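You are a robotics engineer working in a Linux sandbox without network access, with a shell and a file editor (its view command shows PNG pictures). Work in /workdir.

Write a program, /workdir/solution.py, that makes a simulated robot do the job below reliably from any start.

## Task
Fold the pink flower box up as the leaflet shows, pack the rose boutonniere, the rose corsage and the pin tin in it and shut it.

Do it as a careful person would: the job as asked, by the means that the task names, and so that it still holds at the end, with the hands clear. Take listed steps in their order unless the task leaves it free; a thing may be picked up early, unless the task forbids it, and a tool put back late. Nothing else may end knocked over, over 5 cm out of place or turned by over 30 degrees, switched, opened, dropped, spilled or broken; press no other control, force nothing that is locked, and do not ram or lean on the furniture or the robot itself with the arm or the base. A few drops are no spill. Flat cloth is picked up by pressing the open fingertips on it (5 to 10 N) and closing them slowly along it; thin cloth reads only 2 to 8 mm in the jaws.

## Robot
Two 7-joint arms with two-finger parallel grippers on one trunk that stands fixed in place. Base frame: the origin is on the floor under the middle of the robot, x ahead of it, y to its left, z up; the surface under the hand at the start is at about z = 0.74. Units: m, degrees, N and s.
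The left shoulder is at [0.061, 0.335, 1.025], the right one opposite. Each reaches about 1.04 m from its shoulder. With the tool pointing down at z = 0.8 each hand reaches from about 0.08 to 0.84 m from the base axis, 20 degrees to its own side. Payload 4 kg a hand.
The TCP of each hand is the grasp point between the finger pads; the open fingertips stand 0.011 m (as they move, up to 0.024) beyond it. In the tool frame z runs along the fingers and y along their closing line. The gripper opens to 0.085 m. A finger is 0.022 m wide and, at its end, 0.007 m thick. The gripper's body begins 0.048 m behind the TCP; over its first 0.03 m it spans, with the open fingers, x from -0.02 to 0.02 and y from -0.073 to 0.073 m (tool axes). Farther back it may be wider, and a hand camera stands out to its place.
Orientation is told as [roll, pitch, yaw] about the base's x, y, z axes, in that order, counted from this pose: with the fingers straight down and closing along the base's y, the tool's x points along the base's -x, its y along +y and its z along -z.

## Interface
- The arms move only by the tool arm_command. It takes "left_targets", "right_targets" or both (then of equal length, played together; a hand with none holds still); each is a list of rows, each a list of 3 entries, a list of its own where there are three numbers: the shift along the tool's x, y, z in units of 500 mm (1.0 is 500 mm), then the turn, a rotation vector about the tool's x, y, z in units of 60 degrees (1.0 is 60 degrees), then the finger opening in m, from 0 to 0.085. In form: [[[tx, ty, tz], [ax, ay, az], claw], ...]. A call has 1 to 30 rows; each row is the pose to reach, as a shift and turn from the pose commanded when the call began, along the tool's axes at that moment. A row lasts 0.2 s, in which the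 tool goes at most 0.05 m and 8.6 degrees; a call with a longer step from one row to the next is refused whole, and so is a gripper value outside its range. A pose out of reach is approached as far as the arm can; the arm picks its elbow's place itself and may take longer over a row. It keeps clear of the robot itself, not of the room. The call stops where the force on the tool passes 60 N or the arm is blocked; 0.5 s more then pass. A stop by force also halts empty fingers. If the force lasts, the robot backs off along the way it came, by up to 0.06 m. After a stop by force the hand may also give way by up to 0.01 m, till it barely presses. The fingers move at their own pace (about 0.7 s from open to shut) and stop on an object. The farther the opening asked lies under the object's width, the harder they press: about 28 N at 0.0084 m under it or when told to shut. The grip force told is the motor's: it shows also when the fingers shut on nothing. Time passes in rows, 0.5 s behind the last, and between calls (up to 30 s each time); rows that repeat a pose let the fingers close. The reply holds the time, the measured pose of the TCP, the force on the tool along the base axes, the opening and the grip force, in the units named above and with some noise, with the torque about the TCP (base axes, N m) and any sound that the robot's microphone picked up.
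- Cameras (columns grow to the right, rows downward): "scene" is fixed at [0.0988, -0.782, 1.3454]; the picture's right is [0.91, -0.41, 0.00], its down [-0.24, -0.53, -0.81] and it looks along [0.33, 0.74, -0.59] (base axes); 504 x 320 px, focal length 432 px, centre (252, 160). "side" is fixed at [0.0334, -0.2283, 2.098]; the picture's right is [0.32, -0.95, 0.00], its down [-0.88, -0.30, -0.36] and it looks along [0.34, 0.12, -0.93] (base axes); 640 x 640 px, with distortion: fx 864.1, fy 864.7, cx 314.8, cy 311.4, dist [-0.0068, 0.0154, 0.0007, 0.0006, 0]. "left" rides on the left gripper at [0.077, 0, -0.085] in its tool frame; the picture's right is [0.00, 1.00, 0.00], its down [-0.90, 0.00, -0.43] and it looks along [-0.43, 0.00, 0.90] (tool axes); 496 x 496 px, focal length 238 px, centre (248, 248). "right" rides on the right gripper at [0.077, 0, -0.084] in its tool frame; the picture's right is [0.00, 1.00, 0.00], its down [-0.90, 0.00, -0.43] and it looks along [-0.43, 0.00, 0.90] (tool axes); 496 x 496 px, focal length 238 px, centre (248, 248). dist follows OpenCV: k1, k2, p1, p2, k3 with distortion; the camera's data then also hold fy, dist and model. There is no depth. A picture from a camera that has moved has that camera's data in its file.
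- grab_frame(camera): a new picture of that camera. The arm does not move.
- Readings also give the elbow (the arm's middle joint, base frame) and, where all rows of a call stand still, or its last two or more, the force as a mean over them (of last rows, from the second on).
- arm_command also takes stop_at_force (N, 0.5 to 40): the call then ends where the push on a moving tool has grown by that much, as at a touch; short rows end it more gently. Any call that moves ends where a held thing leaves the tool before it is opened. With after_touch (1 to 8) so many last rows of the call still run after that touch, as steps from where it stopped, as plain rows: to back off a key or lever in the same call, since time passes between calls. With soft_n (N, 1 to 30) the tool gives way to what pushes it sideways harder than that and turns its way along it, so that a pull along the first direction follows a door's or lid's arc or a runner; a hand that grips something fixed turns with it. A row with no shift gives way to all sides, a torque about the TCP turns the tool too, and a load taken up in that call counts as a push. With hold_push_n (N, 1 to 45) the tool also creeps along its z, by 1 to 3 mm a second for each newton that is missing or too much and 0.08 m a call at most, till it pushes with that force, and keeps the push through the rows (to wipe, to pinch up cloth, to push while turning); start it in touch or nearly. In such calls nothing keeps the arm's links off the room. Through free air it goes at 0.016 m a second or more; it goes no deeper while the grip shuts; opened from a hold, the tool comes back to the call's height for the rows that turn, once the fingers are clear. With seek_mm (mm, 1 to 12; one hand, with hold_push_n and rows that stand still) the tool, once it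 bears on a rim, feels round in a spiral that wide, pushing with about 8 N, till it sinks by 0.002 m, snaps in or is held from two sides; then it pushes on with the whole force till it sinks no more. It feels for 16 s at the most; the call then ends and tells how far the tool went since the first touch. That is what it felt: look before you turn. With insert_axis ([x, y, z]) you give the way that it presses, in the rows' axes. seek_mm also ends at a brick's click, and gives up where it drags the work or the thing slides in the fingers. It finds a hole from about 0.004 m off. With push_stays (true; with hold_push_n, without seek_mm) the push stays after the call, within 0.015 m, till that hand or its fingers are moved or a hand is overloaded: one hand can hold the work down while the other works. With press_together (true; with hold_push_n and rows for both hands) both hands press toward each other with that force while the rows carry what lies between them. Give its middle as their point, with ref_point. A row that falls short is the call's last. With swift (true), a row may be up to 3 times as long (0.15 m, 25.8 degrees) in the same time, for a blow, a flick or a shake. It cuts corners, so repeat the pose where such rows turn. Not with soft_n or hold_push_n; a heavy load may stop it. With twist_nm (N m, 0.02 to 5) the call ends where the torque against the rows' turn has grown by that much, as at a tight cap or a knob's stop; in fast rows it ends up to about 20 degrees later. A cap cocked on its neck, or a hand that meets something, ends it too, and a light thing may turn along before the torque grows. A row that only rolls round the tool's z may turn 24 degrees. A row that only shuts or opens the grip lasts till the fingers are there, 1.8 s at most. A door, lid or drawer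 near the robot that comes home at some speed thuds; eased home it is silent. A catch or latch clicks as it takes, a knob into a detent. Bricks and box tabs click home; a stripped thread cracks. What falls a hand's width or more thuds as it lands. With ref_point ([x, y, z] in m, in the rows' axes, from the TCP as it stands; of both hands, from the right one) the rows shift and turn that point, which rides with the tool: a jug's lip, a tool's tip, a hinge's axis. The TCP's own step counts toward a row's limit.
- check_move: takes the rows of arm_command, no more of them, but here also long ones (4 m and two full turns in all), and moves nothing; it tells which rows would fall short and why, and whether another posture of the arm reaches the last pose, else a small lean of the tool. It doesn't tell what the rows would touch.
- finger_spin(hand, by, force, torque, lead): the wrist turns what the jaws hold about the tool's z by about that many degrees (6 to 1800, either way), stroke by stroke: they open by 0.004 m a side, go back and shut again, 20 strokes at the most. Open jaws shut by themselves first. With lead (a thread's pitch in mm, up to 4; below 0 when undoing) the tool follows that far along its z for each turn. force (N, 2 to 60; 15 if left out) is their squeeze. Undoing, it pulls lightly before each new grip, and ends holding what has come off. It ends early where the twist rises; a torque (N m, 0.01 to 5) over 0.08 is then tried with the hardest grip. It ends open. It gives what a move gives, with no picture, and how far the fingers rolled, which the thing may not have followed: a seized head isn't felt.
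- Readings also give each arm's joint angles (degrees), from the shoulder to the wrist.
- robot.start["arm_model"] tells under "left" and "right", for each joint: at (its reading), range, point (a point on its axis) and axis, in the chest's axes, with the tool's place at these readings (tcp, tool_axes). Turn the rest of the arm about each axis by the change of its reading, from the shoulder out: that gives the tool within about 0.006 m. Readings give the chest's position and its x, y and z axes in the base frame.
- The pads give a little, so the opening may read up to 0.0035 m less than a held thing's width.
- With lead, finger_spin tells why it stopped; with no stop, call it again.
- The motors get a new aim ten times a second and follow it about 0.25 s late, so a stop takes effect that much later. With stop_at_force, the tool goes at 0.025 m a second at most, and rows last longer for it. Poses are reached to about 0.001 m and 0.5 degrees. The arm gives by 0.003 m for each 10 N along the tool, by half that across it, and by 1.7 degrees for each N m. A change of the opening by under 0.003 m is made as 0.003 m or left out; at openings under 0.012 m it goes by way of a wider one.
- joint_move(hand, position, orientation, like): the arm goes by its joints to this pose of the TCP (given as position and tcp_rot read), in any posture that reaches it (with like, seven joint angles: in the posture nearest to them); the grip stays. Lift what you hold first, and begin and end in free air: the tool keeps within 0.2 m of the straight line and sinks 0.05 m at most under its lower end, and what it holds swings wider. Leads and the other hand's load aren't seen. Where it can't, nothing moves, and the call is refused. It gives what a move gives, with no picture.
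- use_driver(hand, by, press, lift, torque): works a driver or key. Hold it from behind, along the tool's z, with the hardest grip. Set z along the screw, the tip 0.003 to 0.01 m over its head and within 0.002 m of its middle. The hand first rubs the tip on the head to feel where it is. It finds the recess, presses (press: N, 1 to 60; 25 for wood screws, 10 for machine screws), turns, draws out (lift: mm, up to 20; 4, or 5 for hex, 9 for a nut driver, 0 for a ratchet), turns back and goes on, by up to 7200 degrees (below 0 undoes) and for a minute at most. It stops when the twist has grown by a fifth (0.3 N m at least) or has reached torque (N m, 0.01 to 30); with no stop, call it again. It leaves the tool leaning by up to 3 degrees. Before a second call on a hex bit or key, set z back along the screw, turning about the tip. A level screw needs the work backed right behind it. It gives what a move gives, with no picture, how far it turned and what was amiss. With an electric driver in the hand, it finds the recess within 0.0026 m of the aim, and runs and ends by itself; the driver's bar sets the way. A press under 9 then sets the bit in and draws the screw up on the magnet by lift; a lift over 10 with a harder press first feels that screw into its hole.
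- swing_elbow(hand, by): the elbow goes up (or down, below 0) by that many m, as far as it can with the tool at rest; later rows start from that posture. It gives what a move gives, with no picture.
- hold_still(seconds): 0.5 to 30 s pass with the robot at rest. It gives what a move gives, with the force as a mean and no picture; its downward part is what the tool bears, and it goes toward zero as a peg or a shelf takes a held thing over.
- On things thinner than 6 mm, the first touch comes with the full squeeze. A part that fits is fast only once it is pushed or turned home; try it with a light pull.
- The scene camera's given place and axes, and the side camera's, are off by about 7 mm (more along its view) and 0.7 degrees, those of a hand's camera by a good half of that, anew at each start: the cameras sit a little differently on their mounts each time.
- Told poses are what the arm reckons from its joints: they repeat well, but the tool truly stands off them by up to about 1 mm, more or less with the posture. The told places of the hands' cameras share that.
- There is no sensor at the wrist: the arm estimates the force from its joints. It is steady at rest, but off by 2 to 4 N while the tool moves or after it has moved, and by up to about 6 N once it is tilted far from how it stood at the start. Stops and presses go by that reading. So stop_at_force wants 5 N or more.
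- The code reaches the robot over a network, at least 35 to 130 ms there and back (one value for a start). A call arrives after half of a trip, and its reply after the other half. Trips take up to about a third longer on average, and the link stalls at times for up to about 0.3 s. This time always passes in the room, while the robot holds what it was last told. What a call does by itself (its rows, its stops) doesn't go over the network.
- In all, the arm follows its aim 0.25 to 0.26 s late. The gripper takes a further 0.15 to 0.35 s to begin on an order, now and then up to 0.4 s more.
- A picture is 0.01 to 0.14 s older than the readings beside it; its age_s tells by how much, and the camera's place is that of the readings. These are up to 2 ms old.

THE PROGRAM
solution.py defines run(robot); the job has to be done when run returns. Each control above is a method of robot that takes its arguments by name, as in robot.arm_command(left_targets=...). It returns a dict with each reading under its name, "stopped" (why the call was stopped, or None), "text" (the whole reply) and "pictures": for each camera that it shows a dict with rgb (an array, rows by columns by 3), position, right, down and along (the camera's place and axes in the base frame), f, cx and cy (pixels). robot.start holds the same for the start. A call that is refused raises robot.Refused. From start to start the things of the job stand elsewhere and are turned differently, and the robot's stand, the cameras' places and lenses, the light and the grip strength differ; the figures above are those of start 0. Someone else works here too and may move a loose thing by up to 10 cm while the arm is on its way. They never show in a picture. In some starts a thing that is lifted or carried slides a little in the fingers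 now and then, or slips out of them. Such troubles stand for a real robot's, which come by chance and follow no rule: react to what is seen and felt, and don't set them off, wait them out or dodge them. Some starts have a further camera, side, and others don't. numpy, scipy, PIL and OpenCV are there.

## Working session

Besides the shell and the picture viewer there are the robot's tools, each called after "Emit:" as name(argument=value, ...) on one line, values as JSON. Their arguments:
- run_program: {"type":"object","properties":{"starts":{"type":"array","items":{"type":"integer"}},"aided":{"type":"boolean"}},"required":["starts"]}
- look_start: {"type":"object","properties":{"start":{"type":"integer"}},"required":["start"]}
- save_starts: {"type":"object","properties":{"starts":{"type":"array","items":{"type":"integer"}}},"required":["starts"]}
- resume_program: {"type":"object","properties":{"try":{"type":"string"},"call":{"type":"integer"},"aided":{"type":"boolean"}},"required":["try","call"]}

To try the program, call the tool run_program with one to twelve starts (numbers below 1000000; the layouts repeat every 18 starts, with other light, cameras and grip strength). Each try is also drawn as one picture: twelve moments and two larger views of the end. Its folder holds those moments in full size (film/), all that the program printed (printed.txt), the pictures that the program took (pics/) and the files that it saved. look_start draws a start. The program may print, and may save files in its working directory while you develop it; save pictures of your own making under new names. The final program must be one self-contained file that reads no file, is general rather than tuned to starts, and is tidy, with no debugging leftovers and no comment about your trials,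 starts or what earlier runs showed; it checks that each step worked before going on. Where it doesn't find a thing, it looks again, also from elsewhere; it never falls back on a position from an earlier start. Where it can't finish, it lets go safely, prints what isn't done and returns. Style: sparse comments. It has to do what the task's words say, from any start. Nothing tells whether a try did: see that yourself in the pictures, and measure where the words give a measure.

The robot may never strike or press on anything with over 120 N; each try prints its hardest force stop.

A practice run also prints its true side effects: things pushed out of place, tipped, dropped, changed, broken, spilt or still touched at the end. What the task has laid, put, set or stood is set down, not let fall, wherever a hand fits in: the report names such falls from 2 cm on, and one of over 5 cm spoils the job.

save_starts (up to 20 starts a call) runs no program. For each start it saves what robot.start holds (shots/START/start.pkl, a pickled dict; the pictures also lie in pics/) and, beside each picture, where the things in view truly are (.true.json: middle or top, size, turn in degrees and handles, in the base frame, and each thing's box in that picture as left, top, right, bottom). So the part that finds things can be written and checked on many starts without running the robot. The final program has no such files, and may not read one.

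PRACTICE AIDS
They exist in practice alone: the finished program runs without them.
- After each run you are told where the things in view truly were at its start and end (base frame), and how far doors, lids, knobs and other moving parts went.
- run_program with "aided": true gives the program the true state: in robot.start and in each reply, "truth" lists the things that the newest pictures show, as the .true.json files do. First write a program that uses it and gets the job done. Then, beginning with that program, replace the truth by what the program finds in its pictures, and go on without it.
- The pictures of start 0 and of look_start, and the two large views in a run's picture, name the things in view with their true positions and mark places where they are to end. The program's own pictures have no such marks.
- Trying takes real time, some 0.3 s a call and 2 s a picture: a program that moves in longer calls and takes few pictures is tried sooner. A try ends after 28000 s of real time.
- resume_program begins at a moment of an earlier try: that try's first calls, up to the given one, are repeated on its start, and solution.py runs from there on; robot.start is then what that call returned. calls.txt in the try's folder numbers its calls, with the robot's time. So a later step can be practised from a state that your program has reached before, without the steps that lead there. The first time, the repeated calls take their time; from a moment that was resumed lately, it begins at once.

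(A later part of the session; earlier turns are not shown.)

```bash
cd /workdir; cat src/40_fold.py
```

```text
class Job(Bench):
    def steps(self):
        steps = [("finding the blank", self.find_blank), ("laying the blank within reach", self.lay_blank)]
        steps += [("folding a side up", partial(self.fold_side, s)) for s in (-1, 1)]
        steps += [("folding an ear in", partial(self.fold_ear, s, e)) for e in (-1, 1) for s in (1, -1)]
        steps += [("raising the front wall", self.raise_front), ("locking the front wall", self.lock_front)]
        steps += [("creasing the back wall", self.tip_tray)]
        steps += [("folding a lid wing", partial(self.fold_wing, s)) for s in (-1, 1)]
        steps += [("folding the lid flap", self.fold_flap), ("standing the box on its floor", self.lower_tray)]
        steps += [("packing the " + item.name, partial(self.pack, item)) for item in ITEMS]
        return steps + [("shutting the lid", self.shut)]

    def attempt(self, name, step):
        self.coming = None
        for again in range(4):
            try:
                if again:
                    self.withdraw()
                    if self.ground:
                        self.find_box()
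                step()
                return True
            except (Trouble, self.arms.robot.Refused) as trouble:
                print("Trouble in %s: %s" % (name, trouble))
        return False

    def find_blank(self):
        """Finds the blank, and from its outline how the hands' cameras sit on their mounts."""
        A = self.arms
        self.box = None
        for hand in HANDS:
            A.lift(hand, HIGH)
        views = self.survey(LOOKOUTS[1], A.swing) + self.find_box()
        x, y, _ = self.box.point((0, 70, 0))
        for hand in HANDS:
            home, side = A.cmd[hand], A.chain[hand].side
            A.travel(hand, np.array([min(x, 0.58) - 0.04, side * max(side * y, -0.05), TABLE + 0.24]), aim([sin(10), 0, -cos(10)], AHEAD))
            views.append(self.look(hand))
            A.travel(hand, *home)
        for hand in HANDS:
            self.ready(hand)
        views += self.look_both()
        self.box, _, found = fit_box(views, self.box, {}, mounts=self.mounts)
        if found < 0.9:
            raise Trouble("the pictures of the blank don't agree")
        self.ground = Ground(views, self.box)

    def lay_blank(self):
        """Slides the blank, caught between fingertips in two of its notches, to where the hands can work on it."""
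        A, F, B = self.arms, self.front, self.back

        def notch(hand, box, z):
            return self.finger(F, (93, -152, z), box=box) if hand == F else box.pose((-119, 148, z), -UP, AHEAD)

        def cage(box, z):
            return {hand: [notch(hand, box, z)] for hand in HANDS}

        def drawn(hand, way):
            """The fingertips rest on the table, but for where they pass onto it over its edge."""
            x = np.array([notch(hand, box, 0)[0][0] for box in way]) - self.ground.edge
            climbs = (x > -0.03) & (x < 0) & (np.gradient(x) > 0)
            return [notch(hand, box, 0.7 if climb else -2) for box, climb in zip(way, climbs)]

        def plan():
            return plan_slide(self.ground, self.box, [A.chain[F].shoulder, A.chain[B].shoulder])

        for _ in range(3):
            if not plan():
                return
            for hand in HANDS:
                p, R, _ = notch(hand, self.box, 200)
                A.travel(hand, A.chain[hand].within(p, R), R)
            A.move(cage(self.box, 90), rest=1)
            self.locate(self.look_both())
            way = [self.box] * 3 + plan()
            A.move(cage(self.box, 30))
            A.move(cage(self.box, 1), rest=1, stop_at_force=9)
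            A.move({hand: drawn(hand, way) for hand in HANDS}, rest=1)
            self.box = way[-1]
            A.move(cage(self.box, 60))
            self.ready(F)
            self.ready(B)
            self.locate(self.look_both())

    def fold_panel(self, hand, name, width, lift_at, bend_at, angle):
        """Lifts a flat panel by friction on its edge, gets under it and bends it far enough for the crease to set."""
        A, e = self.arms, self.end(hand)
        out, hinge = np.array([*PANELS[name][1], 0.0]), PANELS[name][2]

        def at(d, z, place, lean=0.0):
            tip = out * (d + FINGER) + UP * z
            if out[0]:
                return self.finger(hand, tip + ALONG * place, lean)
            return self.box.pose(tip, [0, -e * sin(lean), -cos(lean)], AHEAD)

        def bent(a, clear=0.0):
            r = 0.7 * width
            return at(hinge + 2 + r * cos(a) + 1.5 * sin(a) + clear, 1.5 + r * sin(a) - 1.5 * cos(a), bend_at, 20)

        self.land(hand, lambda z: at(hinge + width + 5, z, lift_at + e * max(0, z - 40) / 2))
        if self.tip(hand)[2] < -2.5 and self.push_edge(hand, -out, 6, 13) and self.tip(hand) @ out > hinge + width + FINGER:
            self.nudge(hand, -UP * (self.tip(hand)[2] + 0.5))  # that was the table's edge
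        if self.push_edge(hand, -out, 14, 13):
            real, cmd = self.tip(hand), self.tip(hand, True)
            give, hinge = (real - cmd) @ out, real @ out - FINGER - width
            low = min(cmd[2], real[2]) - 11 * np.linalg.norm(A.cmd[hand][1][:2, 2])
            A.move({hand: [at(hinge + (width - give) * cos(a) + 1.5 * sin(a), low + (width - 0.7 * give) * sin(a), lift_at) for a in range(5, 56, 5)]})
            A.move({hand: [at(hinge + width - 5, 42, lift_at), at(hinge + width + 14, 30, bend_at, 20)]}, step=0.015)
        A.move({hand: [at(hinge + width + 10, 6, bend_at, 20)]}, step=0.015)
        A.move({hand: [at(hinge + 5 + width * cos(a), max(6, width * sin(a) - 17), bend_at, 20) for a in range(25, 86, 5)]})
        A.move({hand: [bent(a) for a in np.linspace(95, angle, 6)]}, step=0.008, turn=4)
        A.robot.hold_still(seconds=7)
        A.move({hand: [bent((angle + 90) / 2), bent(90), bent(80, 22)]}, step=0.01)

    def fold_side(self, s):
        """Folds a side so far that it stands quite upright afterward; its ears bend outward meanwhile."""
        self.hold(self.back, 5, (-6 * s, 0, 30))
        self.fold_panel(self.front, ("side", s), WALL, 0, -45, 167)
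        self.confirm(self.front, {("side", s): 92, ("ear", s, -1): -40, ("ear", s, 1): -40}, {("side", s): 30})

    def fold_ear(self, s, e):
        A, hand = self.arms, self.front if e < 0 else self.back
        self.hold(other(hand), -5 * e, (0, 0, 18))

        def at(a, r, face, out=0.0):
            x = HALF_X + 3 - r * sin(a) + (1.5 + out) * cos(a) + FINGER * face
            y = EAR_Y + r * cos(a) + (1.5 + out) * sin(a) + 11 * cos(20)
            return self.finger(hand, np.array([s * x, e * y, 27]), 20)

        way = [at(a, 40, 1) for a in range(0, 91, 10)] + [at(a, r, -1) for a, r in zip(np.linspace(100, 145, 6), np.linspace(30, 47, 6))]
        A.move({hand: [self.finger(hand, np.array([s * 143, e * 96, z]), 20) for z in (120, 27)]})
        A.move({hand: way}, step=0.008)
        A.robot.hold_still(seconds=6)
        A.move({hand: [at(125, 49, -1), at(105, 50, -1), at(85, 50, -1, 12)]}, step=0.012)
        self.confirm(hand, {("ear", s, e): 83}, {("ear", s, e): -30})

    def raise_front(self):
        """Creases the front wall and its two inner panels by sweeping them over the box's floor."""
        A, F, at = self.arms, self.front, self.lengthwise
        self.hold(self.back, 35, (0, 4, 25))
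        self.angles = {"front": 0, "inner": 0, **self.angles}
        self.land(F, lambda z: at(-207, z))
        if self.push_edge(F, ALONG, 10, 13):
            real, cmd = self.tip(F), self.tip(F, True)
            reach = -HALF_Y - cmd[1] - FINGER
            A.move({F: [at(-HALF_Y - (reach - a / 4) * cos(a), min(cmd[2], real[2]) + reach * sin(a)) for a in (3, 6, 10, 15, 20, 24, 28, 32, 35)]}, rest=15)
            A.move({F: [at(-198, 50), at(-216, 30, 10)]}, step=0.01)
        A.move({F: [at(-216, 4, 10)]}, step=0.01, rest=1)
        A.robot.grab_frame(camera=self.back); print('   ', tell(self.box, 1))
        for point in (-203, 4, 10), (-194, 20, 18), (-178, 41, 25), (-154, 61, 25), (-126, 78, 28), (-97, 86, 35), (-68, 82, 25), (-49, 63, 10):
            A.move({F: [at(*point)]}, step=0.008, turn=4)
        A.robot.hold_still(seconds=5)
        A.move({F: [at(-68, 85, 25), at(-105, 100, 35), at(-160, 100, 45)]}, step=0.015)
        self.confirm(F, {"front": 42, "top": 46, "inner": 15}, {"front": 10, "top": 10, "inner": 0})

    def lock_front(self):
        """Rolls the inner wall down over the ears with the open jaws and pinches its tabs into their slots."""
        A, F = self.arms, self.front
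        self.hold(self.back, 35, (0, 4, 25))
        A.clicks = 0
        A.move({F: [self.lengthwise(-160, 180, 20), self.lengthwise(-170, 130, 45)]})
        try:
            for way in ([(-170, 50, 60, 40)], [(-150, 42, 60, 40), (-84, 45, 60, 40)], [(-84, 40, 48, 40), (-84, 36, 37, 40), (-84, 32, 28, 40), (-84, 27, 17, 40)],
                        [(-84, 20, 8, 36)], [(-84, 12, 0, 30)], [(-84, 10, 0, 21)], [(-84, 11, 0, 12)], [(-84, 12, 0, 0)]):
                A.move({F: [self.astride(*point) for point in way]}, step=0.008, turn=4, rest=3)
            for lean in (4, 8):
                if A.gap(F) > 0.012:
                    A.move({F: [self.astride(-87, 13, lean, 0), self.astride(-84, 12, 0, 0)]}, step=0.002, turn=2, rest=3)
            A.move({F: [self.astride(-84, 12, 0, 12), self.astride(-88, 12, 0, 30)]}, step=0.008, rest=3)
        except Trouble:
            A.grip(F, 0.06)
            raise
        self.rise(F, 90)
        A.grip(F, 0)
        A.move({F: [self.finger(F, (0, -78, z)) for z in (90, 66)]}, rest=2)
        self.tare(F)
        self.nudge(F, (0, 0, -6))
        for newtons in (12, 22):
            if A.clicks < 2:
                self.bear(F, (0, 0, newtons))
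        if A.clicks < 2 and not (self.force(F)[2] > 15 and self.tip(F)[2] < 63):
            raise Trouble("the tabs haven't gone home")
        square = dict.fromkeys(["front", ("side", -1), ("side", 1), ("ear", -1, -1), ("ear", 1, -1)], 90)
        self.confirm(F, {**square, "top": 80, "inner": 100}, {"front": 45, "top": 46, "inner": 35})

    def tip_tray(self):
        """Creases the back wall by tipping the tray over onto the lid; it stays tipped, and the lid lies flat."""
        if self.angles.get("tipped"):
            return
        A, F = self.arms, self.front
        self.coming = {"back": 38, "tipped": True}
        self.hold(self.back, 255, (0, 4, 28))

        def arc(a, out=0):
            r, z = 2 * HALF_Y - 1.5 + out, 48.5
            return self.lead(F, HALF_Y - r * cos(a) + z * sin(a), 1.5 + r * sin(a) + z * cos(a), max(0, 35 - a / 2))

        A.move({F: [self.lead(F, -95, 90, 35), arc(0, 10)]}, rest=1)
        A.move({F: [arc(0)]}, step=0.004, rest=2)
        A.move({F: [arc(a) for a in np.arange(3, 91, 3)]})
        A.robot.hold_still(seconds=6)
        A.move({F: [arc(a) for a in range(85, 44, -5)] + [arc(42, 25)]})
        self.confirm(F, self.coming, {"back": 12})

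    def fold_wing(self, s):
        hand = self.front if s < 0 else self.back
        e = self.end(hand)
        self.hold(other(hand), 232.5 - 22.5 * e, (-6 * s, 0, 30))
        self.fold_panel(hand, ("wing", s), WING, 232.5 - 17.5 * e, 232.5 + 22.5 * e, 147)
        self.confirm(hand, {("wing", s): 86}, {("wing", s): 30})

    def fold_flap(self):
        self.hold(self.front, 210, (0, -6, 30))
        self.fold_panel(self.back, "flap", FLAP, 0, 0, 116)
        self.confirm(self.back, {"flap": 64}, {"flap": 0})

    def lower_tray(self):
        """Takes the lid up by its flap, so that the tray comes down on its floor again."""
        if not self.angles["tipped"]:
            return
        A, B = self.arms, self.back
        self.coming = {"tipped": False}
        self.hands_off()
        self.locate(self.survey())

        def flap(turn, gap, r=24):
            y, z, a = FLAP_Y - HALF_Y + r * cos(64), r * sin(64), 64 + turn
            return self.box.pose((0, HALF_Y + y * cos(turn) - z * sin(turn), 1.5 + y * sin(turn) + z * cos(turn)), [0, -cos(a), -sin(a)], AHEAD, gap)

        A.travel(B, *flap(0, 0, 130)[:2])
        A.grip(B, 0.03)
        A.move({B: [flap(0, 0.03)]}, step=0.015)
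        try:
            A.grip(B, 0)
            A.move({B: [flap(turn, 0) for turn in np.linspace(2.5, 50, 20)]}, rest=1)
        finally:
            A.grip(B, 0.03)
        A.move({B: [flap(50, 0.03, 100)]})
        box, angles, found = self.fit(self.survey(), self.box, {**self.angles, **self.coming})
        if found < 0.6:
            raise Trouble("the tray doesn't stand on its floor")
        self.box, self.angles = box, angles

    def find_item(self, item):
        for lookout in LOOKOUTS:
            views = self.survey(lookout)
            self.locate(views)
            spots = [spot for view in views for spot in spot_items(view, self.box, self.angles, item)]
            if spots:
                return min(spots, key=lambda spot: np.linalg.norm(spot[0] - self.box.origin))
        raise Trouble("the %s isn't to be seen" % item.name)

    def obstacles(self):
        """Points on the standing parts of the box."""
        points = []
        for corners in slabs(self.angles).values():
            face = corners[len(corners) // 2:]
            rim = np.vstack([np.linspace(a, b, int(np.linalg.norm(b - a) / 8) + 2) for a, b in zip(face, np.roll(face, 1, 0))])
            points += [rim + (face.mean(0) - rim) * k for k in (0, 0.3, 0.6)]
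        points = np.vstack(points)
        return self.box.point(points[points[:, 2] > 10])

    def grasp(self, hand, item, spot, axis):
        """The best pose for gripping an item: in reach, clear of the box, and as upright as may be."""
        chain, points, options = self.arms.chain[hand], self.obstacles(), []
        for turn in range(item.turn, 360, 30 if item.round else 180):
            camera = rot(UP, turn) @ (self.box.M[:, 0] if item.round else axis)
            cramped = max(0, 30 - self.ground.room(spot + 0.09 * camera))
            for lean, toward in [(0, 0)] + [(lean, toward) for lean in range(6, 31, 6) for toward in range(0, 360, 45)]:
                R = aim(rot(UP, toward) @ camera * sin(lean) - UP * cos(lean), camera)
                low = max(item.grip_at, 1 + (item.width / 2 + FINGER) * abs(R[2, 1]) + 11 * abs(R[2, 0]))
                p = spot + UP * item.seen_at / 1000 + R[:, 2] * ((item.seen_at - low) / cos(lean) / 1000 - tip_length(item.width / 1000))
                faults = 3 * max(0, 5 - clearance(p, R, item.approach, points)) + 5000 * abs(chain.strain(p, R)) + cramped / 2
                roll = abs(chain.roll(p, R))
                options.append((faults + roll / 30 + max(0, roll - 150) + lean / 3 + 40 * abs(R[2, 1]), p, R))
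        return min(options, key=lambda option: option[0])[1:]

    def close_on(self, hand, width):
        """Shuts the jaws by small steps till they hold; jaws that come in fast crush a flower."""
        for gap in np.arange(width + 6.6, max(4, width - 18), -3.2):
            self.arms.grip(hand, gap / 1000)
            if self.arms.squeeze(hand) > 2:
                return True
        return False

    def peer(self, hand, spot, camera, z):
        """Looks down on a place, from this height of the TCP."""
        R = aim(-UP, camera)
        self.arms.travel(hand, self.arms.chain[hand].within(spot - 0.06 * R[:, 0] + z * UP, R), R)
        return self.look(hand)

    def pick(self, item):
        A = self.arms
        spot, axis = self.find_item(item)
        hand = HANDS[int(spot[1] < 0)]
        A.grip(hand, item.approach / 1000)
        p, R = self.grasp(hand, item, spot, axis)
        A.travel(hand, A.chain[hand].within(p - 0.22 * R[:, 2], R), R)
        for _ in range(5):
            A.travel(hand, A.chain[hand].within(p - 0.11 * R[:, 2] - 0.03 * R[:, 0], R), R)
            spots = spot_items(self.look(hand), self.box, self.angles, item)
            if not spots:
                break
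            aimed, (spot, axis) = (p, R), min(spots, key=lambda new: np.linalg.norm(new[0] - spot))
            p, R = self.grasp(hand, item, spot, axis)
            if np.linalg.norm(p - aimed[0]) < 0.015 and R[:, 0] @ aimed[1][:, 0] > cos(35):
                A.move({hand: [(A.chain[hand].within(p - back * R[:, 2], R), R, A.claw[hand]) for back in (0.08, 0.04)]})
                A.move({hand: [(p, R, A.claw[hand])]}, rest=1, stop_at_force=9)
                if not self.close_on(hand, item.width):
                    A.grip(hand, item.approach / 1000)
                    raise Trouble("the %s isn't rightly in the jaws" % item.name)
                A.carrier, self.tilted = hand, np.linalg.norm(R[2, :2])
                return
        raise Trouble("the %s isn't where it was" % item.name)

    def pack(self, item):
        A = self.arms
        if not A.carries():
            A.carrier = None
            self.pick(item)
        hand, chain = A.carrier, A.chain[A.carrier]

        def over(z):
            poses = [self.box.pose((0, item.row, z), -UP, rot(UP, item.turn + turn) @ AHEAD, item.width / 1000)[:2] for turn in (0, 180)]
            return (*min(poses, key=lambda pose: abs(chain.roll(*pose))), A.claw[hand])

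        height, low = 90 if self.tip(hand)[1] < 70 else 215, CARD + item.grip_at + 1.5 + 30 * self.tilted
        self.rise(hand, 40)
        self.rise(hand, height)
        if self.tip(hand)[0] > 120:  # round the leaflet
            self.nudge(hand, (120 - self.tip(hand)[0], 0, 0), step=0.03)
        A.travel(hand, *over(height)[:2])
        A.move({hand: [over(90)]}, rest=1)
        self.locate([self.look(other(hand))])
        A.move({hand: [over(80), over(60)]})
        A.move({hand: [over(low)]}, rest=1, touch=True, stop_at_force=7)
        if not A.carries():
            raise Trouble("the %s has slipped out" % item.name)
        if self.tip(hand)[2] > low + 15:
            raise Trouble("the %s has met something on its way down" % item.name)
        A.grip(hand, (item.width + 10) / 1000)
        A.carrier = None
        self.rise(hand, 110)
        self.peer(hand, self.box.origin, A.cmd[hand][1][:, 0], 0.15)
        self.rise(hand, 215)

    def shut(self):
        """One hand folds the lid over while the other stops the box, tucks the flap in and presses the lid down."""
        A, F, B = self.arms, self.front, self.back
        self.coming = {"back": 80, "lid": 60}
        self.locate(self.survey())
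        self.ready(F)
        self.ready(B)

        def on_lid(wall, slope, r, lean, clear=0.0):
            y, z, off = HALF_Y + (LID_Y - HALF_Y) * cos(wall), 1.5 + (LID_Y - HALF_Y) * sin(wall), 1.5 + clear
            return self.lead(B, y + r * cos(slope) + off * sin(slope), z + r * sin(slope) - off * cos(slope), lean)

        A.move({B: [self.lead(B, 300, 200, 30), self.lead(B, 290, 125, 58), on_lid(39, 39, 120, 58, 14)]})
        A.move({F: [self.lead(F, *point) for point in ((-150, 130, 40), (-120, 48, 40), (-95, 48, 40), (-84, 48, 40))]}, step=0.02, rest=2)
        A.move({B: [on_lid(*point) for point in ((55, 58, 110, 55), (68, 76, 60, 50), (80, 92, 38, 50), (88, 112, 36, 45), (89, 130, 36, 35),
                                                 (89, 140, 38, 25), (89, 150, 44, 18), (89, 158, 50, 12))]}, step=0.008, turn=4, rest=1)
        A.move({F: [self.lead(F, y, z, 20) for y, z in ((-125, 60), (-125, 125), (-100, 120))]}, step=0.015)
        for y, z in (-80, 106), (-56, 94):
            A.move({F: [self.lead(F, y, z, 20)]}, step=0.006, rest=1)
        A.move({F: [self.lead(F, y, z, 20) for y, z in np.linspace((-56, 94), (-68, 71), 10)],
                B: [on_lid(89, slope, 50, 12) for slope in np.linspace(158, 172, 10)]}, rest=2)
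        A.move({F: [self.lead(F, *point) for point in ((-90, 74, 20), (-90, 120, 10), (-60, 120, 3))]}, step=0.012, rest=1)
        self.tare(F)
        A.move({F: [self.lead(F, -60, 63, 3)]}, step=0.006, rest=2)
        down = self.tip(F)[2] < 65 and self.force(F)[2] < 8
        if down:
            self.nudge(F, (0, 0, -4))
            A.robot.hold_still(seconds=10)
        self.rise(F, 200)
        self.rise(B, 200)
        views = self.survey()
        box, angles, found = self.fit(views, self.box, {**self.angles, "back": 88, "lid": 91, "flap": 89})
        card, seen = sum(view.shows_out(box, angles, {"back": 86, "lid": 75, "flap": 50}) for view in views)
        if not down or found < 0.6 or card >= 0.3 * seen:
            raise Trouble("the lid hasn't stayed shut")

    def let_go(self):
        A = self.arms
        try:
            if self.arms.carrier:
                p, R = A.cmd[self.arms.carrier]
                A.move({self.arms.carrier: [(np.array([p[0], p[1], TABLE + 0.026]), R, A.claw[self.arms.carrier])]}, touch=True, stop_at_force=7)
                A.grip(self.arms.carrier, min(OPEN, A.gap(self.arms.carrier) + 0.012))
            self.withdraw()
        except (Trouble, A.robot.Refused) as trouble:
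            print("Trouble in letting go:", trouble)


def run(robot):
    job = Job(robot)
    steps = job.steps()
    for n, (name, step) in enumerate(steps):
        if not job.attempt(name, step):
            job.let_go()
            print("Not done: " + ", ".join(dict.fromkeys(name for name, _ in steps[n:])))
            return
    print("The box is folded, packed and shut.")
```

```bash
cd /workdir; cat src/20_see.py src/25_plan.py
```

```text
def mirrored(points):
    return points + [(-x, y) for x, y in points[::-1]]


def blank_panels():
    """Name: (parent, direction from its crease, the crease's distance from the middle, outline), as the blank lies flat."""
    panels = {
        "base": (None, (0, 1), 0, mirrored([(HALF_X, -HALF_Y), (HALF_X, HALF_Y)])),
        "front": ("base", (0, -1), HALF_Y, mirrored([(86, -139.5), (86, -HALF_Y)])),
        "top": ("front", (0, -1), 139.5, mirrored([(83, -146.2), (83, -139.5)])),
        "inner": ("top", (0, -1), 146.2, mirrored([(80.8, -201.3), (83.3, -146.2)])),
        "back": ("base", (0, 1), HALF_Y, mirrored([(86, HALF_Y), (86, LID_Y)])),
        "lid": ("back", (0, 1), LID_Y, mirrored([(WING_X, LID_Y), (WING_X, FLAP_Y)])),
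        "flap": ("lid", (0, 1), FLAP_Y, mirrored([(78, FLAP_Y), (66, FLAP_Y + FLAP)]))}
    wing = [(WING_X, 145), (92, 147), (101, 153), (110, 163), (120.5, 178), (132.1, 199), (132.1, 266), (WING_X, 286)]
    for s in (-1, 1):
        edge = s * 144.4
        panels["tab", s] = ("inner", (0, -1), 201, [(30 * s, -201), (65 * s, -201), (65 * s, -204), (30 * s, -204)])
        panels["side", s] = ("base", (s, 0), HALF_X, [(s * HALF_X, -EAR_Y), (edge, -EAR_Y), (edge, EAR_Y), (s * HALF_X, EAR_Y)])
        panels["wing", s] = ("lid", (s, 0), WING_X, [(s * x, y) for x, y in wing])
        for e in (-1, 1):
            ear = [(89.5, EAR_Y), (142.5, EAR_Y), (142.5, 117), (132, 138), (89.5, 138)]
            panels["ear", s, e] = (("side", s), (0, e), EAR_Y, [(s * x, e * y) for x, y in ear])
    return panels


PANELS = blank_panels()


def slabs(angles):
    """The corners of every panel, in the box's frame, with the creases folded by these angles."""
    placed, corners = {None: (np.eye(3), np.zeros(3))}, {}
    for name, (parent, out, crease, outline) in PANELS.items():
        R, t = placed[parent]
        if angles.get(name):
            pivot = np.array([out[0] * crease, out[1] * crease, CARD / 2])
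            S = rot([out[1], -out[0], 0], angles[name])
            R, t = R @ S, t + R @ (pivot - S @ pivot)
        placed[name] = R, t
        corners[name] = np.array([(x, y, z) for z in (0 if angles else 2, CARD) for x, y in outline]) @ R.T + t
    R, t = placed["back" if angles.get("tipped") else "base"]
    return {name: (points - t) @ R for name, points in corners.items()}


class View:
    """A hand camera's picture. Its mount is the camera's error: a shift in mm and a turn in degrees, in its own axes."""

    def __init__(self, picture, hand, mounts):
        self.hand, self.mounts = hand, mounts
        self.position = np.array(picture["position"], float)
        self.axes = np.array([picture[k] for k in ("right", "down", "along")], float)
        self.focal = np.array([picture["f"], picture.get("fy", picture["f"])])
        self.centre = np.array([picture["cx"], picture["cy"]]) - 0.5
        self.rgb = cv2.GaussianBlur(np.asarray(picture["rgb"], np.float32), (0, 0), 0.7) + 4
        r, g, b = self.rgb.transpose(2, 0, 1)
        self.red = r - g
        self.hue = np.log(r * b / g ** 2)
        self.leaf = self.hue < -0.65
        self.green = (self.hue < -0.17) & ~self.leaf & (r < g) & (g > 30)
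        self.pink = (self.hue > 0.1) & (r > 1.1 * g) & (r > 50)
        self.clear = np.ones(r.shape, np.uint8)
        fingers = np.array([(0, 1), (0, 0.9), (0.33, 0.67), (0.41, 0.67), (0.425, 0.54), (0.575, 0.54), (0.59, 0.67), (0.67, 0.67), (1, 0.9), (1, 1)])
        cv2.fillPoly(self.clear, [np.int32(fingers * r.shape[::-1])], 0)

    def project(self, p):
        mount = self.mounts[self.hand]
        c = ((p - self.position) @ self.axes.T - mount[:3] / 1000) @ Rot.from_rotvec(np.radians(mount[3:])).as_matrix()
        return self.centre + self.focal * c[..., :2] / np.maximum(c[..., 2:], 0.02)

    def onto_table(self, p):
        return self.position + (p - self.position) * (self.position[2] - TABLE) / np.maximum(self.position[2] - p[:, 2:], 0.03)

    def sample(self, layer, pixels, beyond=0.0):
        return cv2.remap(np.asarray(layer, np.float32), np.float32(pixels), None, cv2.INTER_LINEAR, borderValue=beyond)

    def silhouette(self, box, corners):
        mask = np.zeros(self.hue.shape, np.uint8)
        for points in corners:
            cv2.fillConvexPoly(mask, cv2.convexHull(np.int32(self.project(box.point(points)) * 16)), 1, shift=4)
        return mask

    def edges(self, box, angles, span):
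        """Pairs places on the box's outline with where its pink meets the table's green; also counts the places in view."""
        corners = slabs(angles)
        rows, first = [], 0
        for points in corners.values():
            pixels = self.project(box.point(points))
            hull = cv2.convexHull(np.float32(pixels), returnPoints=False)[:, 0]
            for i, j in zip(hull, np.roll(hull, -1)):
                d = pixels[j] - pixels[i]
                n = min(int(np.linalg.norm(d) / 4), 60)
                rows += [(first + i, first + j, (k + 0.5) / n, *unit([d[1], -d[0]])) for k in range(n)]
            first += len(points)
        rows = np.array(rows)
        ends, share, normal = rows[:, :2].astype(int), rows[:, 2:3], rows[:, 3:]
        at = self.project(box.point(between(corners, ends, share)))
        steps = np.arange(-span - 3, span + 3.1, 0.5)
        line = at[:, None] + normal[:, None] * steps[:, None]
        exposed = self.sample(self.silhouette(box, corners.values()), line, 1)[:, (steps > 2) & (steps < 6)].max(1) == 0
        exposed &= self.sample(self.clear, line).min(1) > 0.99
        red, pink, green = (self.sample(layer, line) for layer in (self.red, self.pink, self.green))
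        fall = (red[:, 4:-8] - red[:, 8:-4]) * (pink[:, :-12] > 0.5) * (green[:, 12:] > 0.5)
        k = fall.argmax(1)
        part = red[np.arange(len(at))[:, None], k[:, None] + np.arange(13)]
        inside = np.clip((part - part[:, -1:]) / np.maximum(part[:, :1] - part[:, -1:], 1), 0, 1)
        seen = at + normal * (steps[k] + 0.5 * (inside.sum(1) - 0.5))[:, None]
        keep = exposed & (fall.max(1) > 12)
        in_view = keep | exposed & ((pink + green)[:, [0, -1]].min(1) > 0.5)
        return ends[keep], share[keep], normal[keep], seen[keep], int(in_view.sum())

    def shows_out(self, box, angles, rival):
        """Of the pixels where card would stand out at the rival angles, how many show card, and how many there are."""
        folded = cv2.dilate(self.silhouette(box, slabs(angles).values()), np.ones((7, 7), np.uint8))
        region = (self.silhouette(box, slabs({**angles, **rival}).values()) > folded) & (self.clear > 0)
        return np.array([self.pink[region].sum(), region.sum()])


def between(corners, ends, share):
    points = np.vstack(list(corners.values()))
    return points[ends[:, 0]] * (1 - share) + points[ends[:, 1]] * share


def fit_box(views, box, angles, free=(), mounts=None):
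    """Lays the box's outline on the pictures; frees its place, some creases and, if given, the cameras' mounts.

    Returns the place, the angles and the share of the outline that was found there."""
    def unpack(x):
        if mounts:
            mounts.update(zip(HANDS, x[-12:].reshape(2, 6)))
        return Frame([x[0] / 1000, x[1] / 1000, TABLE], x[2]), {**angles, **dict(zip(free, x[3:]))}

    def misses(x):
        place, folds = unpack(x)
        corners = slabs(folds)
        return np.concatenate([((view.project(place.point(between(corners, ends, share))) - seen) * normal).sum(1)
                               for view, (ends, share, normal, seen, _) in zip(views, pairs)])

    x = np.r_[box.origin[:2] * 1000, box.heading, [angles[n] for n in free], np.zeros(12 if mounts else 0)]
    weight = np.r_[0.2, 0.2, 0.4, [0.25] * len(free), [0.3, 0.3, 0.15, 3, 3, 3] * 2 if mounts else []]
    start = x.copy()
    for span in (14, 7, 3, 3):
        pairs = [view.edges(*unpack(x), span) for view in views]
        x = least_squares(lambda x: np.r_[misses(x), (x - start) * weight], x, loss="cauchy", f_scale=span / 5, x_scale="jac", max_nfev=10).x
    found = (np.abs(misses(x)) < 2).sum() / max(60, sum(p[-1] for p in pairs))
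    return (*unpack(x), found)


class Chart:
    """A grid on a level plane, onto which pictures are laid."""

    def __init__(self, low, high, cell, height=0.0):
        self.low, self.cell = np.array(low, float), cell
        x, y = np.meshgrid(*(np.arange(a, b, cell) for a, b in zip(low, high)))
        self.points = np.dstack([x, y, np.full(x.shape, TABLE + height)])

    def lay(self, view, layer):
        return view.sample(layer, view.project(self.points))

    def index(self, p):
        return (np.asarray(p)[..., :2] - self.low) / self.cell

    def cover(self, shapes):
        mask = np.zeros(self.points.shape[:2], np.uint8)
        for points in shapes:
            cv2.fillConvexPoly(mask, cv2.convexHull(np.int32(self.index(points) * 16)), 1, shift=4)
        return mask


def search_box(views, near, angles, headings):
    """The box's rough place, by matching its shape all over the table, at these headings."""
    chart, stamp = Chart((-0.3, -1.1), (1.3, 1.1), 0.008), Chart((-0.36, -0.36), (0.361, 0.361), 0.008)
    votes = [chart.lay(v, v.clear * (v.pink * 1.0 - v.green)) for v in views]
    corners, best = slabs(angles).values(), (-np.inf, None)
    for heading in headings:
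        box, scores = Frame(near, heading), 0
        for view, vote in zip(views, votes):
            shape = stamp.cover(view.onto_table(box.point(points)) - box.origin for points in corners)
            scores = scores + cv2.matchTemplate(vote, np.float32(shape), cv2.TM_CCORR)
        _, score, _, (column, row) = cv2.minMaxLoc(scores)
        if score > best[0]:
            best = score, Frame(chart.points[row, column] + (0.36, 0.36, 0), heading)
    return best[1]


def spot_items(view, box, angles, item):
    """The places and directions (toward the head) of what looks like this item."""
    centre = view.position[:2]
    chart = Chart(centre - 0.5, centre + 0.5, 0.0015, item.seen_at / 1000)
    grown = cv2.dilate(view.silhouette(box, slabs(angles).values()), np.ones((9, 9), np.uint8))
    level = np.median(view.rgb[view.green][:, 0]) if view.green.any() else 255
    pale = (np.abs(view.hue) < 0.17) & (view.rgb[..., 0] > 1.2 * level)
    mask = np.uint8(chart.lay(view, (view.pink if item.pink else pale) & (view.clear > grown)) > 0.5)
    ground = chart.lay(view, view.green | view.leaf) > 0.5
    whole = chart.lay(view, view.clear) > 0.99
    found = []
    for contour in cv2.findContours(cv2.morphologyEx(mask, cv2.MORPH_CLOSE, np.ones((3, 3))), cv2.RETR_EXTERNAL, cv2.CHAIN_APPROX_NONE)[0]:
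        if not item.area[0] < cv2.contourArea(contour) * 1.5 ** 2 < item.area[1]:
            continue
        blob = cv2.drawContours(np.zeros_like(mask), [contour], 0, 1, -1)
        inner, outer = (cv2.dilate(blob, np.ones((n, n))) for n in (5, 11))
        points = chart.points[blob > 0][:, :2]
        middle = points.mean(0)
        spread, axes = np.linalg.eigh(np.cov((points - middle).T * 1000))
        if ground[outer > inner].mean() < 0.45 or not whole[inner > 0].all() or not item.spread[0] < spread[0] ** 0.5 < item.spread[1]:
            continue
        axis = axes[:, 1]
        along = (points - middle) @ axis
        if (along ** 3).sum() > 0:
            axis, along = -axis, -along
        if item.from_tail:
            stem = points[along < along.min() + 0.03]
            middle = stem.mean(0) + axis * (item.from_tail / 1000 - 0.015)
        found.append((np.array([*middle, TABLE]), np.array([*axis, 0])))
    return found


class Ground:
    """Where the table is bare, the blank's own place included."""

    def __init__(self, views, box):
        self.chart = Chart((-0.1, -1.0), (1.3, 1.0), 0.004)
        x = self.chart.points[..., 0]
        votes = 0
        for view in views:
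            steepness = (view.position[2] - TABLE) / np.linalg.norm(self.chart.points - view.position, axis=2)
            votes = votes + self.chart.lay(view, view.clear * (view.green - 0.7)) * steepness ** 10
        bare = np.uint8(votes > 0)
        blank = cv2.dilate(self.chart.cover(box.point(points) for points in slabs({}).values()), np.ones((5, 5)))
        self.edge = np.percentile(x[cv2.morphologyEx(bare, cv2.MORPH_OPEN, np.ones((7, 7))) > 0], 0.3)
        free = cv2.morphologyEx(bare | blank | (x < self.edge + 0.02), cv2.MORPH_CLOSE, np.ones((3, 3)))
        self.distance = cv2.distanceTransform(free, cv2.DIST_L2, 5) * 4

    def room(self, points):
        """The distance to the nearest thing, in mm."""
        index = np.clip(np.int32(self.chart.index(points) + 0.5), 0, np.array(self.distance.shape[::-1]) - 1)
        return self.distance[index[..., 1], index[..., 0]]


OUTLINE = np.array([(*np.add(np.multiply(a, 1 - k), np.multiply(b, k)), 0) for *_, corners in PANELS.values()
                    for a, b in zip(corners, corners[1:] + corners[:1]) for k in (0, 0.25, 0.5, 0.75)])
# Where fingers go down beside the blank: X, Y and the room that they need.
LANDINGS = np.array([(0, -222, 30), (0, 362, 30), (-160, 0, 30), (-160, -50, 30), (160, 0, 50), (160, -50, 50),
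                     (-150, 230, 40), (150, 235, 50)])
# The nearest and farthest places that the hand from the front and the hand from the lid have to reach.
REACHED = np.array([[(-160, -45, 0), (-125, -135, 0), (160, 0, 0), (0, 170, 0)],
                    [(-125, 135, 0), (0, 400, 0), (150, 215, 0), (60, 20, 0)]])


def plan_slide(ground, box, shoulders):
    """The places through which to slide the blank so that the hands have room and reach all round it; none if it lies well."""
    side = np.sign(box.heading)

    def cost(origins, heading):
        def at(points):
            return origins[:, None] + Frame((0, 0, 0), heading).point(points)

        cramped = np.hstack([16 - ground.room(at(OUTLINE)), LANDINGS[:, 2] - ground.room(at(LANDINGS * (1, 1, 0)))])
        spans = np.hstack([np.linalg.norm((at(points) - s)[..., :2], axis=2) for points, s in zip(REACHED, shoulders)])
        strained = np.maximum(FOLDED - spans, spans - STRETCHED) + 0.015
        x, y, _ = origins.T
        faults = [cramped.max(1), 500 * strained.max(1), 1000 * (ground.edge + 0.105 - x)]
        return np.maximum(faults, 0).sum(0) + ((x - 0.45) / 0.05) ** 2 + ((side * y + 0.06) / 0.05) ** 2 + ((side * heading - 90) / 8) ** 2

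    origins = Chart((0.34, -0.2), (0.63, 0.2), 0.01).points.reshape(-1, 3)
    goals = [(c, origin, heading) for heading in side * np.arange(78, 103, 6) for c, origin in zip(cost(origins, heading), origins)]
    limit = cost(box.origin[None], box.heading)[0] - 2.5
    needed = min(12, ground.room(box.point(OUTLINE)).min() - 1)
    for c, origin, heading in sorted(goals, key=lambda goal: goal[0])[:400]:
        goal = Frame(origin, heading)
        n = math.ceil(np.linalg.norm(origin - box.origin) / 0.008 + abs(wrap(heading - box.heading)) / 1.5) + 2
        if c > limit or n < 6:
            break
        for early, late in ((1, 1), (2, 1), (1, 2)):
            way = [box.toward(goal, min(1, k * early), min(1, k * late)) for k in np.linspace(0, 1, n)[1:]]
            if all(ground.room(place.point(OUTLINE)).min() >= needed for place in way):
                return way
    return []
```

```bash
cd /workdir; cat src/30_bench.py; cat dev/harness.py; cat dev/c.sh; grep -n -A18 "def raise_front" old/src_d/40_fold.py
```

```text
# Places high over the table to look from: x, y to either side of the box, and the tilt outward.
LOOKOUTS = ((0.42, 0.32, 20), (0.42, 0.30, -5), (0.46, 0.52, 10), (0.46, 0.17, 10))
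HIGH = TABLE + 0.38


class Bench:
    """Both hands and their cameras at the box. One hand comes from the box's front, the other from its lid."""

    def __init__(self, robot):
        self.arms = Arms(robot)
        self.mounts = {h: np.zeros(6) for h in HANDS}
        self.bias = {h: np.zeros(3) for h in HANDS}
        self.box = self.ground = self.holding = self.coming = None
        self.angles = {}
        self.tilted = 0.0

    @property
    def front(self):
        return "right" if self.box.heading > 0 else "left"

    @property
    def back(self):
        return other(self.front)

    def end(self, hand):
        return -1 if hand == self.front else 1

    def finger(self, hand, tip, lean=0.0, box=None):
        """Shut jaws, across the box, leaning toward the hand's own end as nearly by this much as the arm allows."""
        e, chain, poses = self.end(hand), self.arms.chain[hand], []
        for a in [lean] + sorted(range(-8, 40), key=lambda a: abs(a - lean)):
            corner = UP * 11 * (abs(sin(a)) - sin(lean))
            poses.append((box or self.box).pose(tip + corner, [0, -e * sin(a), -cos(a)], [0, e * cos(a), -sin(a)]))
            if not chain.strain(*poses[-1][:2]):
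                break
        return min(poses, key=lambda pose: abs(chain.strain(*pose[:2])))

    def lead(self, hand, y, z, lean):
        """The same on the box's middle line, placed by the fingertips' leading edge."""
        return self.finger(hand, np.array([0, y + 11 * self.end(hand) * cos(lean), z - 11 * sin(lean)]), lean)

    def lengthwise(self, y, z, lean=0.0, gap=0.0):
        """The front hand with its jaws closing along the box, placed by the leading finger's outer corner."""
        u = np.array([0, cos(lean), sin(lean)])
        return self.box.pose(np.array([0, y, z]) - u * (gap / 2 + FINGER), [0, sin(lean), -cos(lean)], AHEAD, gap / 1000)

    def astride(self, y, z, lean, gap):
        """The same, placed by the trailing finger's inner corner."""
        return self.lengthwise(y + (gap + FINGER) * cos(lean), z + (gap + FINGER) * sin(lean), lean, gap)

    def tip(self, hand, commanded=False):
        p, R = self.arms.cmd[hand] if commanded else self.arms.pose(hand)
        return self.box.local(p + R[:, 2] * tip_length(self.arms.claw[hand]))

    def force(self, hand):
        return self.box.M.T @ (self.arms.force(hand) - self.bias[hand])

    def tare(self, hand):
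        self.bias[hand] = self.arms.force(hand)

    def nudge(self, hand, by, step=0.004):
        self.arms.shift(hand, self.box.M @ np.asarray(by, float) / 1000, step, rest=2)

    def bear(self, hand, want):
        for _ in range(4):
            miss = self.force(hand) - want
            if np.abs(miss).max() < 2.5:
                break
            self.nudge(hand, np.clip(miss * [0.7, 0.7, 0.5], -8, 8))

    def rise(self, hand, z):
        height = self.tip(hand, True)[2]
        if height < z:
            self.arms.lift(hand, self.arms.cmd[hand][0][2] + (z - height) / 1000)

    def land(self, hand, pose_at):
        """Brings the fingertips down beside the card, till they just touch the table or, beyond its edge, a little lower."""
        self.arms.move({hand: [pose_at(200), pose_at(40)]})
        self.arms.move({hand: [pose_at(4)]}, rest=2, stop_at_force=9)
        self.tare(hand)
        self.nudge(hand, (0, 0, -4.5))
        for _ in range(4):
            if self.force(hand)[2] > (2 if self.tip(hand)[2] < 0 else 5):
                break
            self.nudge(hand, (0, 0, -1))

    def push_edge(self, hand, inward, newtons, farthest):
        """Pushes on till the card pushes back this hard; tells whether it did within so many mm."""
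        start = self.tip(hand)
        for _ in range(12):
            miss = newtons + self.force(hand) @ inward
            if miss < 1.5:
                return True
            if (self.tip(hand) - start) @ inward > farthest:
                break
            self.nudge(hand, inward * min(0.6 * miss, 7.0))
        return False

    def ready(self, hand):
        """Lifts a hand off the box, to where its camera looks along it."""
        if self.holding and self.holding[0] == hand:
            self.holding = None
        self.rise(hand, 90)
        self.rise(hand, 200)
        p, R, _ = self.finger(hand, (0, -130, 200) if hand == self.front else (0, 300, 230), 20)
        self.arms.travel(hand, p, R)
        if self.arms.claw[hand] and hand != self.arms.carrier:
            self.arms.grip(hand, 0)

    def hands_off(self):
        if self.holding:
            self.ready(self.holding[0])

    def hold(self, hand, y, want):
        """Presses the card down on its middle line with this force."""
        if self.holding != (hand, y):
            self.hands_off()
            self.ready(other(hand))
            self.arms.travel(hand, *self.finger(hand, (0, y, 200), 20)[:2])
            self.arms.move({hand: [self.finger(hand, (0, y, 90), 20)]}, rest=1)
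            self.locate(self.look_both())
            self.arms.move({hand: [self.finger(hand, (0, y, 70), 20), self.finger(hand, (0, y, 12), 20)]}, rest=2, stop_at_force=9)
            self.tare(hand)
            self.nudge(hand, (0, 0, -9))
            self.holding = hand, y
            self.bear(hand, want)
            self.locate([self.look(other(hand))])
            if np.linalg.norm(self.tip(hand)[:2] - (0, y)) > 10:
                raise Trouble("the box has moved")
        self.bear(hand, want)

    def withdraw(self):
        """Backs both hands off along their fingers and lifts them well over the box."""
        self.holding = None
        for hand in HANDS:
            p, R = self.arms.cmd[hand]
            if p[2] < TABLE + 0.24:
                self.arms.move({hand: [(self.arms.chain[hand].within(p - 0.07 * R[:, 2], R), R, self.arms.claw[hand])]})
                self.arms.lift(hand, max(TABLE + 0.26, self.arms.cmd[hand][0][2]))

    def look(self, hand):
        return View(self.arms.robot.grab_frame(camera=hand)["pictures"][hand], hand, self.mounts)

    def look_both(self):
        return [self.look(hand) for hand in HANDS]

    def survey(self, lookout=LOOKOUTS[0], go=None):
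        x, y, tilt = lookout
        A, middle = self.arms, np.clip(self.box.origin[1], -0.08, 0.08) if self.box else 0
        for hand in sorted(HANDS, key=lambda h: A.cmd[h][0][1] * A.chain[h].side):
            (go or A.travel)(hand, np.array([x, middle + y * A.chain[hand].side, HIGH]), aim([sin(tilt), 0, -cos(tilt)], AHEAD))
            if A.claw[hand] and hand != self.arms.carrier:
                A.grip(hand, 0)
        return self.look_both()

    def fit(self, views, box, angles):
        """Only the creases of a tray that isn't locked yet may have changed for good."""
        locked = angles.get("front") == 90
        loose = [name for name in angles if not locked and (name in ("front", "inner") or name[0] == "side")]
        sprung = [name for name in angles if name in ("back", "lid", "flap") or name[0] == "wing"]
        box, fitted, found = fit_box(views, box, angles, loose + sprung)
        return box, {**angles, **{name: fitted[name] for name in loose}}, found

    def locate(self, views):
        """Brings the box's place up to date; a single picture counts only where it shows a clear shift."""
        box, angles, found = self.fit(views, self.box, self.angles)
        if found < 0.5:
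            raise Trouble("the box isn't seen where it should be")
        if len(views) > 1 or np.linalg.norm(box.origin - self.box.origin) > 0.005:
            self.box, self.angles = box, angles

    def confirm(self, hand, folded, slack):
        """Looks whether the creases have stayed at these angles rather than the slack ones."""
        angles = {**self.angles, **folded}
        self.rise(hand, 90)
        self.rise(hand, 200)
        counts = self.look(hand).shows_out(self.box, angles, slack)
        self.ready(hand)
        card, seen = counts + self.look(hand).shows_out(self.box, angles, slack)
        if card >= 0.4 * seen:
            raise Trouble("the card hasn't stayed as it was folded")
        self.angles = angles

    def find_box(self):
        """Looks for the box all over the table, as it was last seen or as the work in hand would leave it."""
        near, headings = (self.box.origin, self.box.heading + np.arange(-36, 37, 6)) if self.box else ((0.5, 0, TABLE), range(0, 360, 6))
        for lookout in LOOKOUTS:
            views = self.survey(lookout)
            states = [self.angles] + ([{**self.angles, **self.coming}] if self.coming else [])
            box, angles, found = max((self.fit(views, search_box(views, near, a, headings), a) for a in states), key=lambda fit: fit[2])
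            if found > 0.5:
                self.box, self.angles = box, angles
                return views
        raise Trouble("the box isn't to be seen")


import pickle, os


class Tape:
    def __init__(self, robot, resume):
        self.robot, self.log, self.old, self.n = robot, [], [], 0
        self.Refused = robot.Refused
        self.start = robot.start
        self.T = {}
        if resume:
            d = pickle.load(open('/workdir/runs/%s/tape.pkl' % resume[0], 'rb'))
            self.start, self.old = d['start'], d['log'][:resume[1]]

    def __getattr__(self, name):
        def call(**kw):
            if self.n < len(self.old):
                nm, okw, r = self.old[self.n]
                if nm != name or str(okw)[:4000] != str(kw)[:4000]:
                    if not getattr(Tape, 'warned', 0) or nm != name:
                        _print('TAPE MISMATCH at', self.n + 1, nm, name, 'of', len(self.old)); Tape.warned = 1
            else:
                try:
                    r = getattr(self.robot, name)(**kw)
                except self.Refused as e:
                    r = ('refused', str(e))
            self.n += 1
            self.log.append((name, kw, r))
            if isinstance(r, tuple):
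                print('REFUSED', name, r[1][:300])
                raise self.Refused(r[1])
            if name == 'grab_frame':
                for t in r.get('truth', []):
                    self.T[t['name'].replace('pink flower box ', '')] = dict(t, call=self.n)
            extra = [l[:170] for l in r['text'].split('\n') if not l.startswith(('stops so far', 't:', 'left_', 'right_', 'chest')) and 'joints allow' not in l and l.strip() not in ('', 'taken')]
            if extra and name != 'check_move':
                print('  #%d' % self.n, *extra)
            return r
        return call

    def save(self):
        pickle.dump({'start': self.start, 'log': self.log, 'fits': FITS}, open('tape.pkl', 'wb'))


_print = print
TAPE = None
FITS = []


def print(*a):
    if TAPE is None or TAPE.n >= len(TAPE.old):
        with open('log.txt', 'a') as f:
            _print(*a, file=f)
        if str(a[0]).startswith(('Trouble', 'Not', 'The box', '   items')):
            _print('#%d' % TAPE.n, *[str(x)[:130] for x in a])


def short(n):
    return n if n == 'lid' else ''.join(w[0] for w in n.split())


def fresh(k):
    return {n: t for n, t in TAPE.T.items() if t['call'] > TAPE.n - k}


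def tell(box, k=2):
    T = fresh(k)
    b = T.get('pink flower box')
    s = ' '.join('%s=%.0f' % (short(n), t['now']) for n, t in sorted(T.items()) if abs(t.get('now', 0)) > 1.5)
    if b:
        s += ' | off %s %.1f t%s' % (np.round(box.local(b['centre'])[:2], 1), (b['yaw'] + 90 - box.heading + 90) % 180 - 90, b['tilt'])
    return s


def say(job, tag, hands=HANDS):
    A = job.arms
    print('#%d' % TAPE.n, tag, *['%s %s F%s g%.1f' % (h[0], np.round(job.tip(h), 1), np.round(job.box.M.T @ A.force(h), 1), A.gap(h) * 1000) for h in hands])


def peek(job, *cams):
    for c in cams or ('side',):
        try:
            TAPE.grab_frame(camera=c)
        except TAPE.Refused:
            pass
    print('   #%d T' % TAPE.n, tell(job.box, len(cams) or 1))


_fit_box = fit_box


def fit_box(views, box, angles, free=(), mounts=None):
    r = _fit_box(views, box, angles, free, mounts)
    FITS.append((TAPE.n, len(views), box.origin, box.heading, angles, free, r[0].origin, r[0].heading, r[1], r[2], dict(views[0].mounts)))
    print('  #%d fit%d %.2f' % (TAPE.n, len(views), r[2]), np.round(r[0].origin[:2], 3), '%.1f' % r[0].heading,
          *['%s=%.0f' % (n if isinstance(n, str) else n[0][0] + '-+'[n[1] > 0], r[1][n]) for n in free], '| T', tell(r[0], min(2, len(views))),
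          *([np.round(m, 1) for m in mounts.values()] if mounts else []))
    return r


_shows_out = View.shows_out


def shows_out(self, box, angles, rival):
    folded = cv2.dilate(self.silhouette(box, slabs(angles).values()), np.ones((7, 7), np.uint8))
    region = (self.silhouette(box, slabs({**angles, **rival}).values()) > folded) & (self.clear > 0)
    print('  #%d out %d/%d | T' % (TAPE.n, self.pink[region].sum(), region.sum()), tell(box, 1))
    return _shows_out(self, box, angles, rival)


View.shows_out = shows_out
_spot_items = spot_items


def spot_items(view, box, angles, item):
    r = _spot_items(view, box, angles, item)
    t = TAPE.T.get(item.name)
    if r:
        print('  #%d spot' % TAPE.n, view.hand, *['%s %.0f' % (np.round(p[:2], 3), bearing(a)) for p, a in r], '| T', t and (t['centre'], t['yaw'], t['tilt']))
    return r


_plan_slide = plan_slide


def plan_slide(ground, box, shoulders):
    r = _plan_slide(ground, box, shoulders)
    if r:
        print('  plan', np.round(r[-1].origin[:2], 3), r[-1].heading, len(r), 'edge %.3f' % ground.edge)
    return r


_attempt = Job.attempt


def attempt(self, name, step):
    print('#%d t=%.0f' % (TAPE.n, self.arms.last['t']), name)
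    ok = _attempt(self, name, step)
    if name.startswith(('packing', 'shutting')):
        print('   items', *['%s %s t%s' % (i.name[5:9], np.round(self.box.local(TAPE.T[i.name]['centre'])), TAPE.T[i.name]['tilt']) for i in ITEMS if i.name in fresh(4)])
    if STOP and name.startswith(STOP):
        raise SystemExit
    return ok


Job.attempt = attempt
_run = run



def jump(job):
    """Rebuilds the job's state at the resumed call without replaying the steps."""
    d = pickle.load(open('/workdir/runs/%s/tape.pkl' % RESUME[0], 'rb'))
    job.find_blank()
    A, n = job.arms, RESUME[1]
    A.last = TAPE.start
    A.cmd = {h: A.pose(h) for h in HANDS}
    for name, kw, r in TAPE.old:
        if isinstance(r, tuple) or name in ('grab_frame', 'hold_still'):
            continue
        A.last = r
        if name == 'joint_move':
            A.cmd[kw['hand']] = np.array(kw['position']), from_rpy(kw['orientation'])
        for h in HANDS:
            if kw.get(h + '_targets'):
                (p, R), (t, a, A.claw[h]) = A.cmd[h], kw[h + '_targets'][-1]
                A.cmd[h] = p + R @ t * 0.5, R @ Rot.from_rotvec(np.array(a) * math.radians(60)).as_matrix()
            if r['stopped']:
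                A.cmd[h] = A.pose(h)
    TAPE.log, TAPE.n = list(TAPE.old), n
    FITS[:] = [f for f in d['fits'] if f[0] <= n]
    f = [f for f in d['fits'] if f[0] > n][0]
    job.box, job.angles = Frame(f[2], f[3]), dict(f[4])
    for k in job.angles:
        if k in ('back', 'flap') or k[0] == 'wing':
            job.angles[k] = {'back': 38, 'flap': 64}.get(k, 86)
    job.angles.pop('lid', 0)
    for h in HANDS:
        if job.tip(h)[2] < 20:
            job.holding = h, None


_steps = Job.steps


def steps(self):
    all = _steps(self)
    if JUMP:
        jump(self)
        all = all[[n.startswith(JUMP) for n, _ in all].index(True):]
    return all


Job.steps = steps


def run(robot):
    global TAPE
    np.set_printoptions(suppress=True, linewidth=200)
    TAPE = Tape(robot, RESUME)
    try:
        _run(TAPE)
    except SystemExit:
        pass
    finally:
        TAPE.save()
#!/bin/bash
python3 /workdir/dev/calls.py "$@" | grep -v grab | sed 's/arm_ t[0-9.]* //; s/g0.0//g; s/  */ /g; s/\[ /[/g' | cut -c1-140
139:    def raise_front(self):
140-        """Creases the front wall and its two inner panels by sweeping them over the box's floor."""
141-        A, F, at = self.arms, self.front, self.lengthwise
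142-        self.hold(self.back, 35, (0, 4, 25))
143-        self.land(F, lambda z: at(-207, z))
144-        if self.push_edge(F, ALONG, 10, 13):
145-            real, cmd = self.tip(F), self.tip(F, True)
146-            reach = -HALF_Y - cmd[1] - FINGER
147-            A.move({F: [at(-HALF_Y - (reach - a / 4) * cos(a), min(cmd[2], real[2]) + reach * sin(a)) for a in (3, 6, 10, 15, 20, 24, 28)]}, rest=10)
148-            A.move({F: [at(-198, 36), at(-214, 25)]}, step=0.01)
149-        A.move({F: [at(-211, 2)]}, step=0.01, rest=2)
150-        self.tare(F)
151-        self.push_edge(F, ALONG, 6, 20)
152-        for point in (-192, 20), (-175, 44), (-153, 65, 10), (-126, 80, 25), (-97, 86, 35), (-68, 82, 25), (-49, 63, 10):
153-            A.move({F: [at(*point)]}, step=0.008, turn=4)
154-        A.robot.hold_still(seconds=5)
155-        A.move({F: [at(-68, 85, 25), at(-105, 100, 35), at(-160, 100, 45)]}, step=0.015)
156-        self.confirm(F, {"front": 42, "top": 46, "inner": 15}, {"front": 10, "top": 10, "inner": 0})
157-
```

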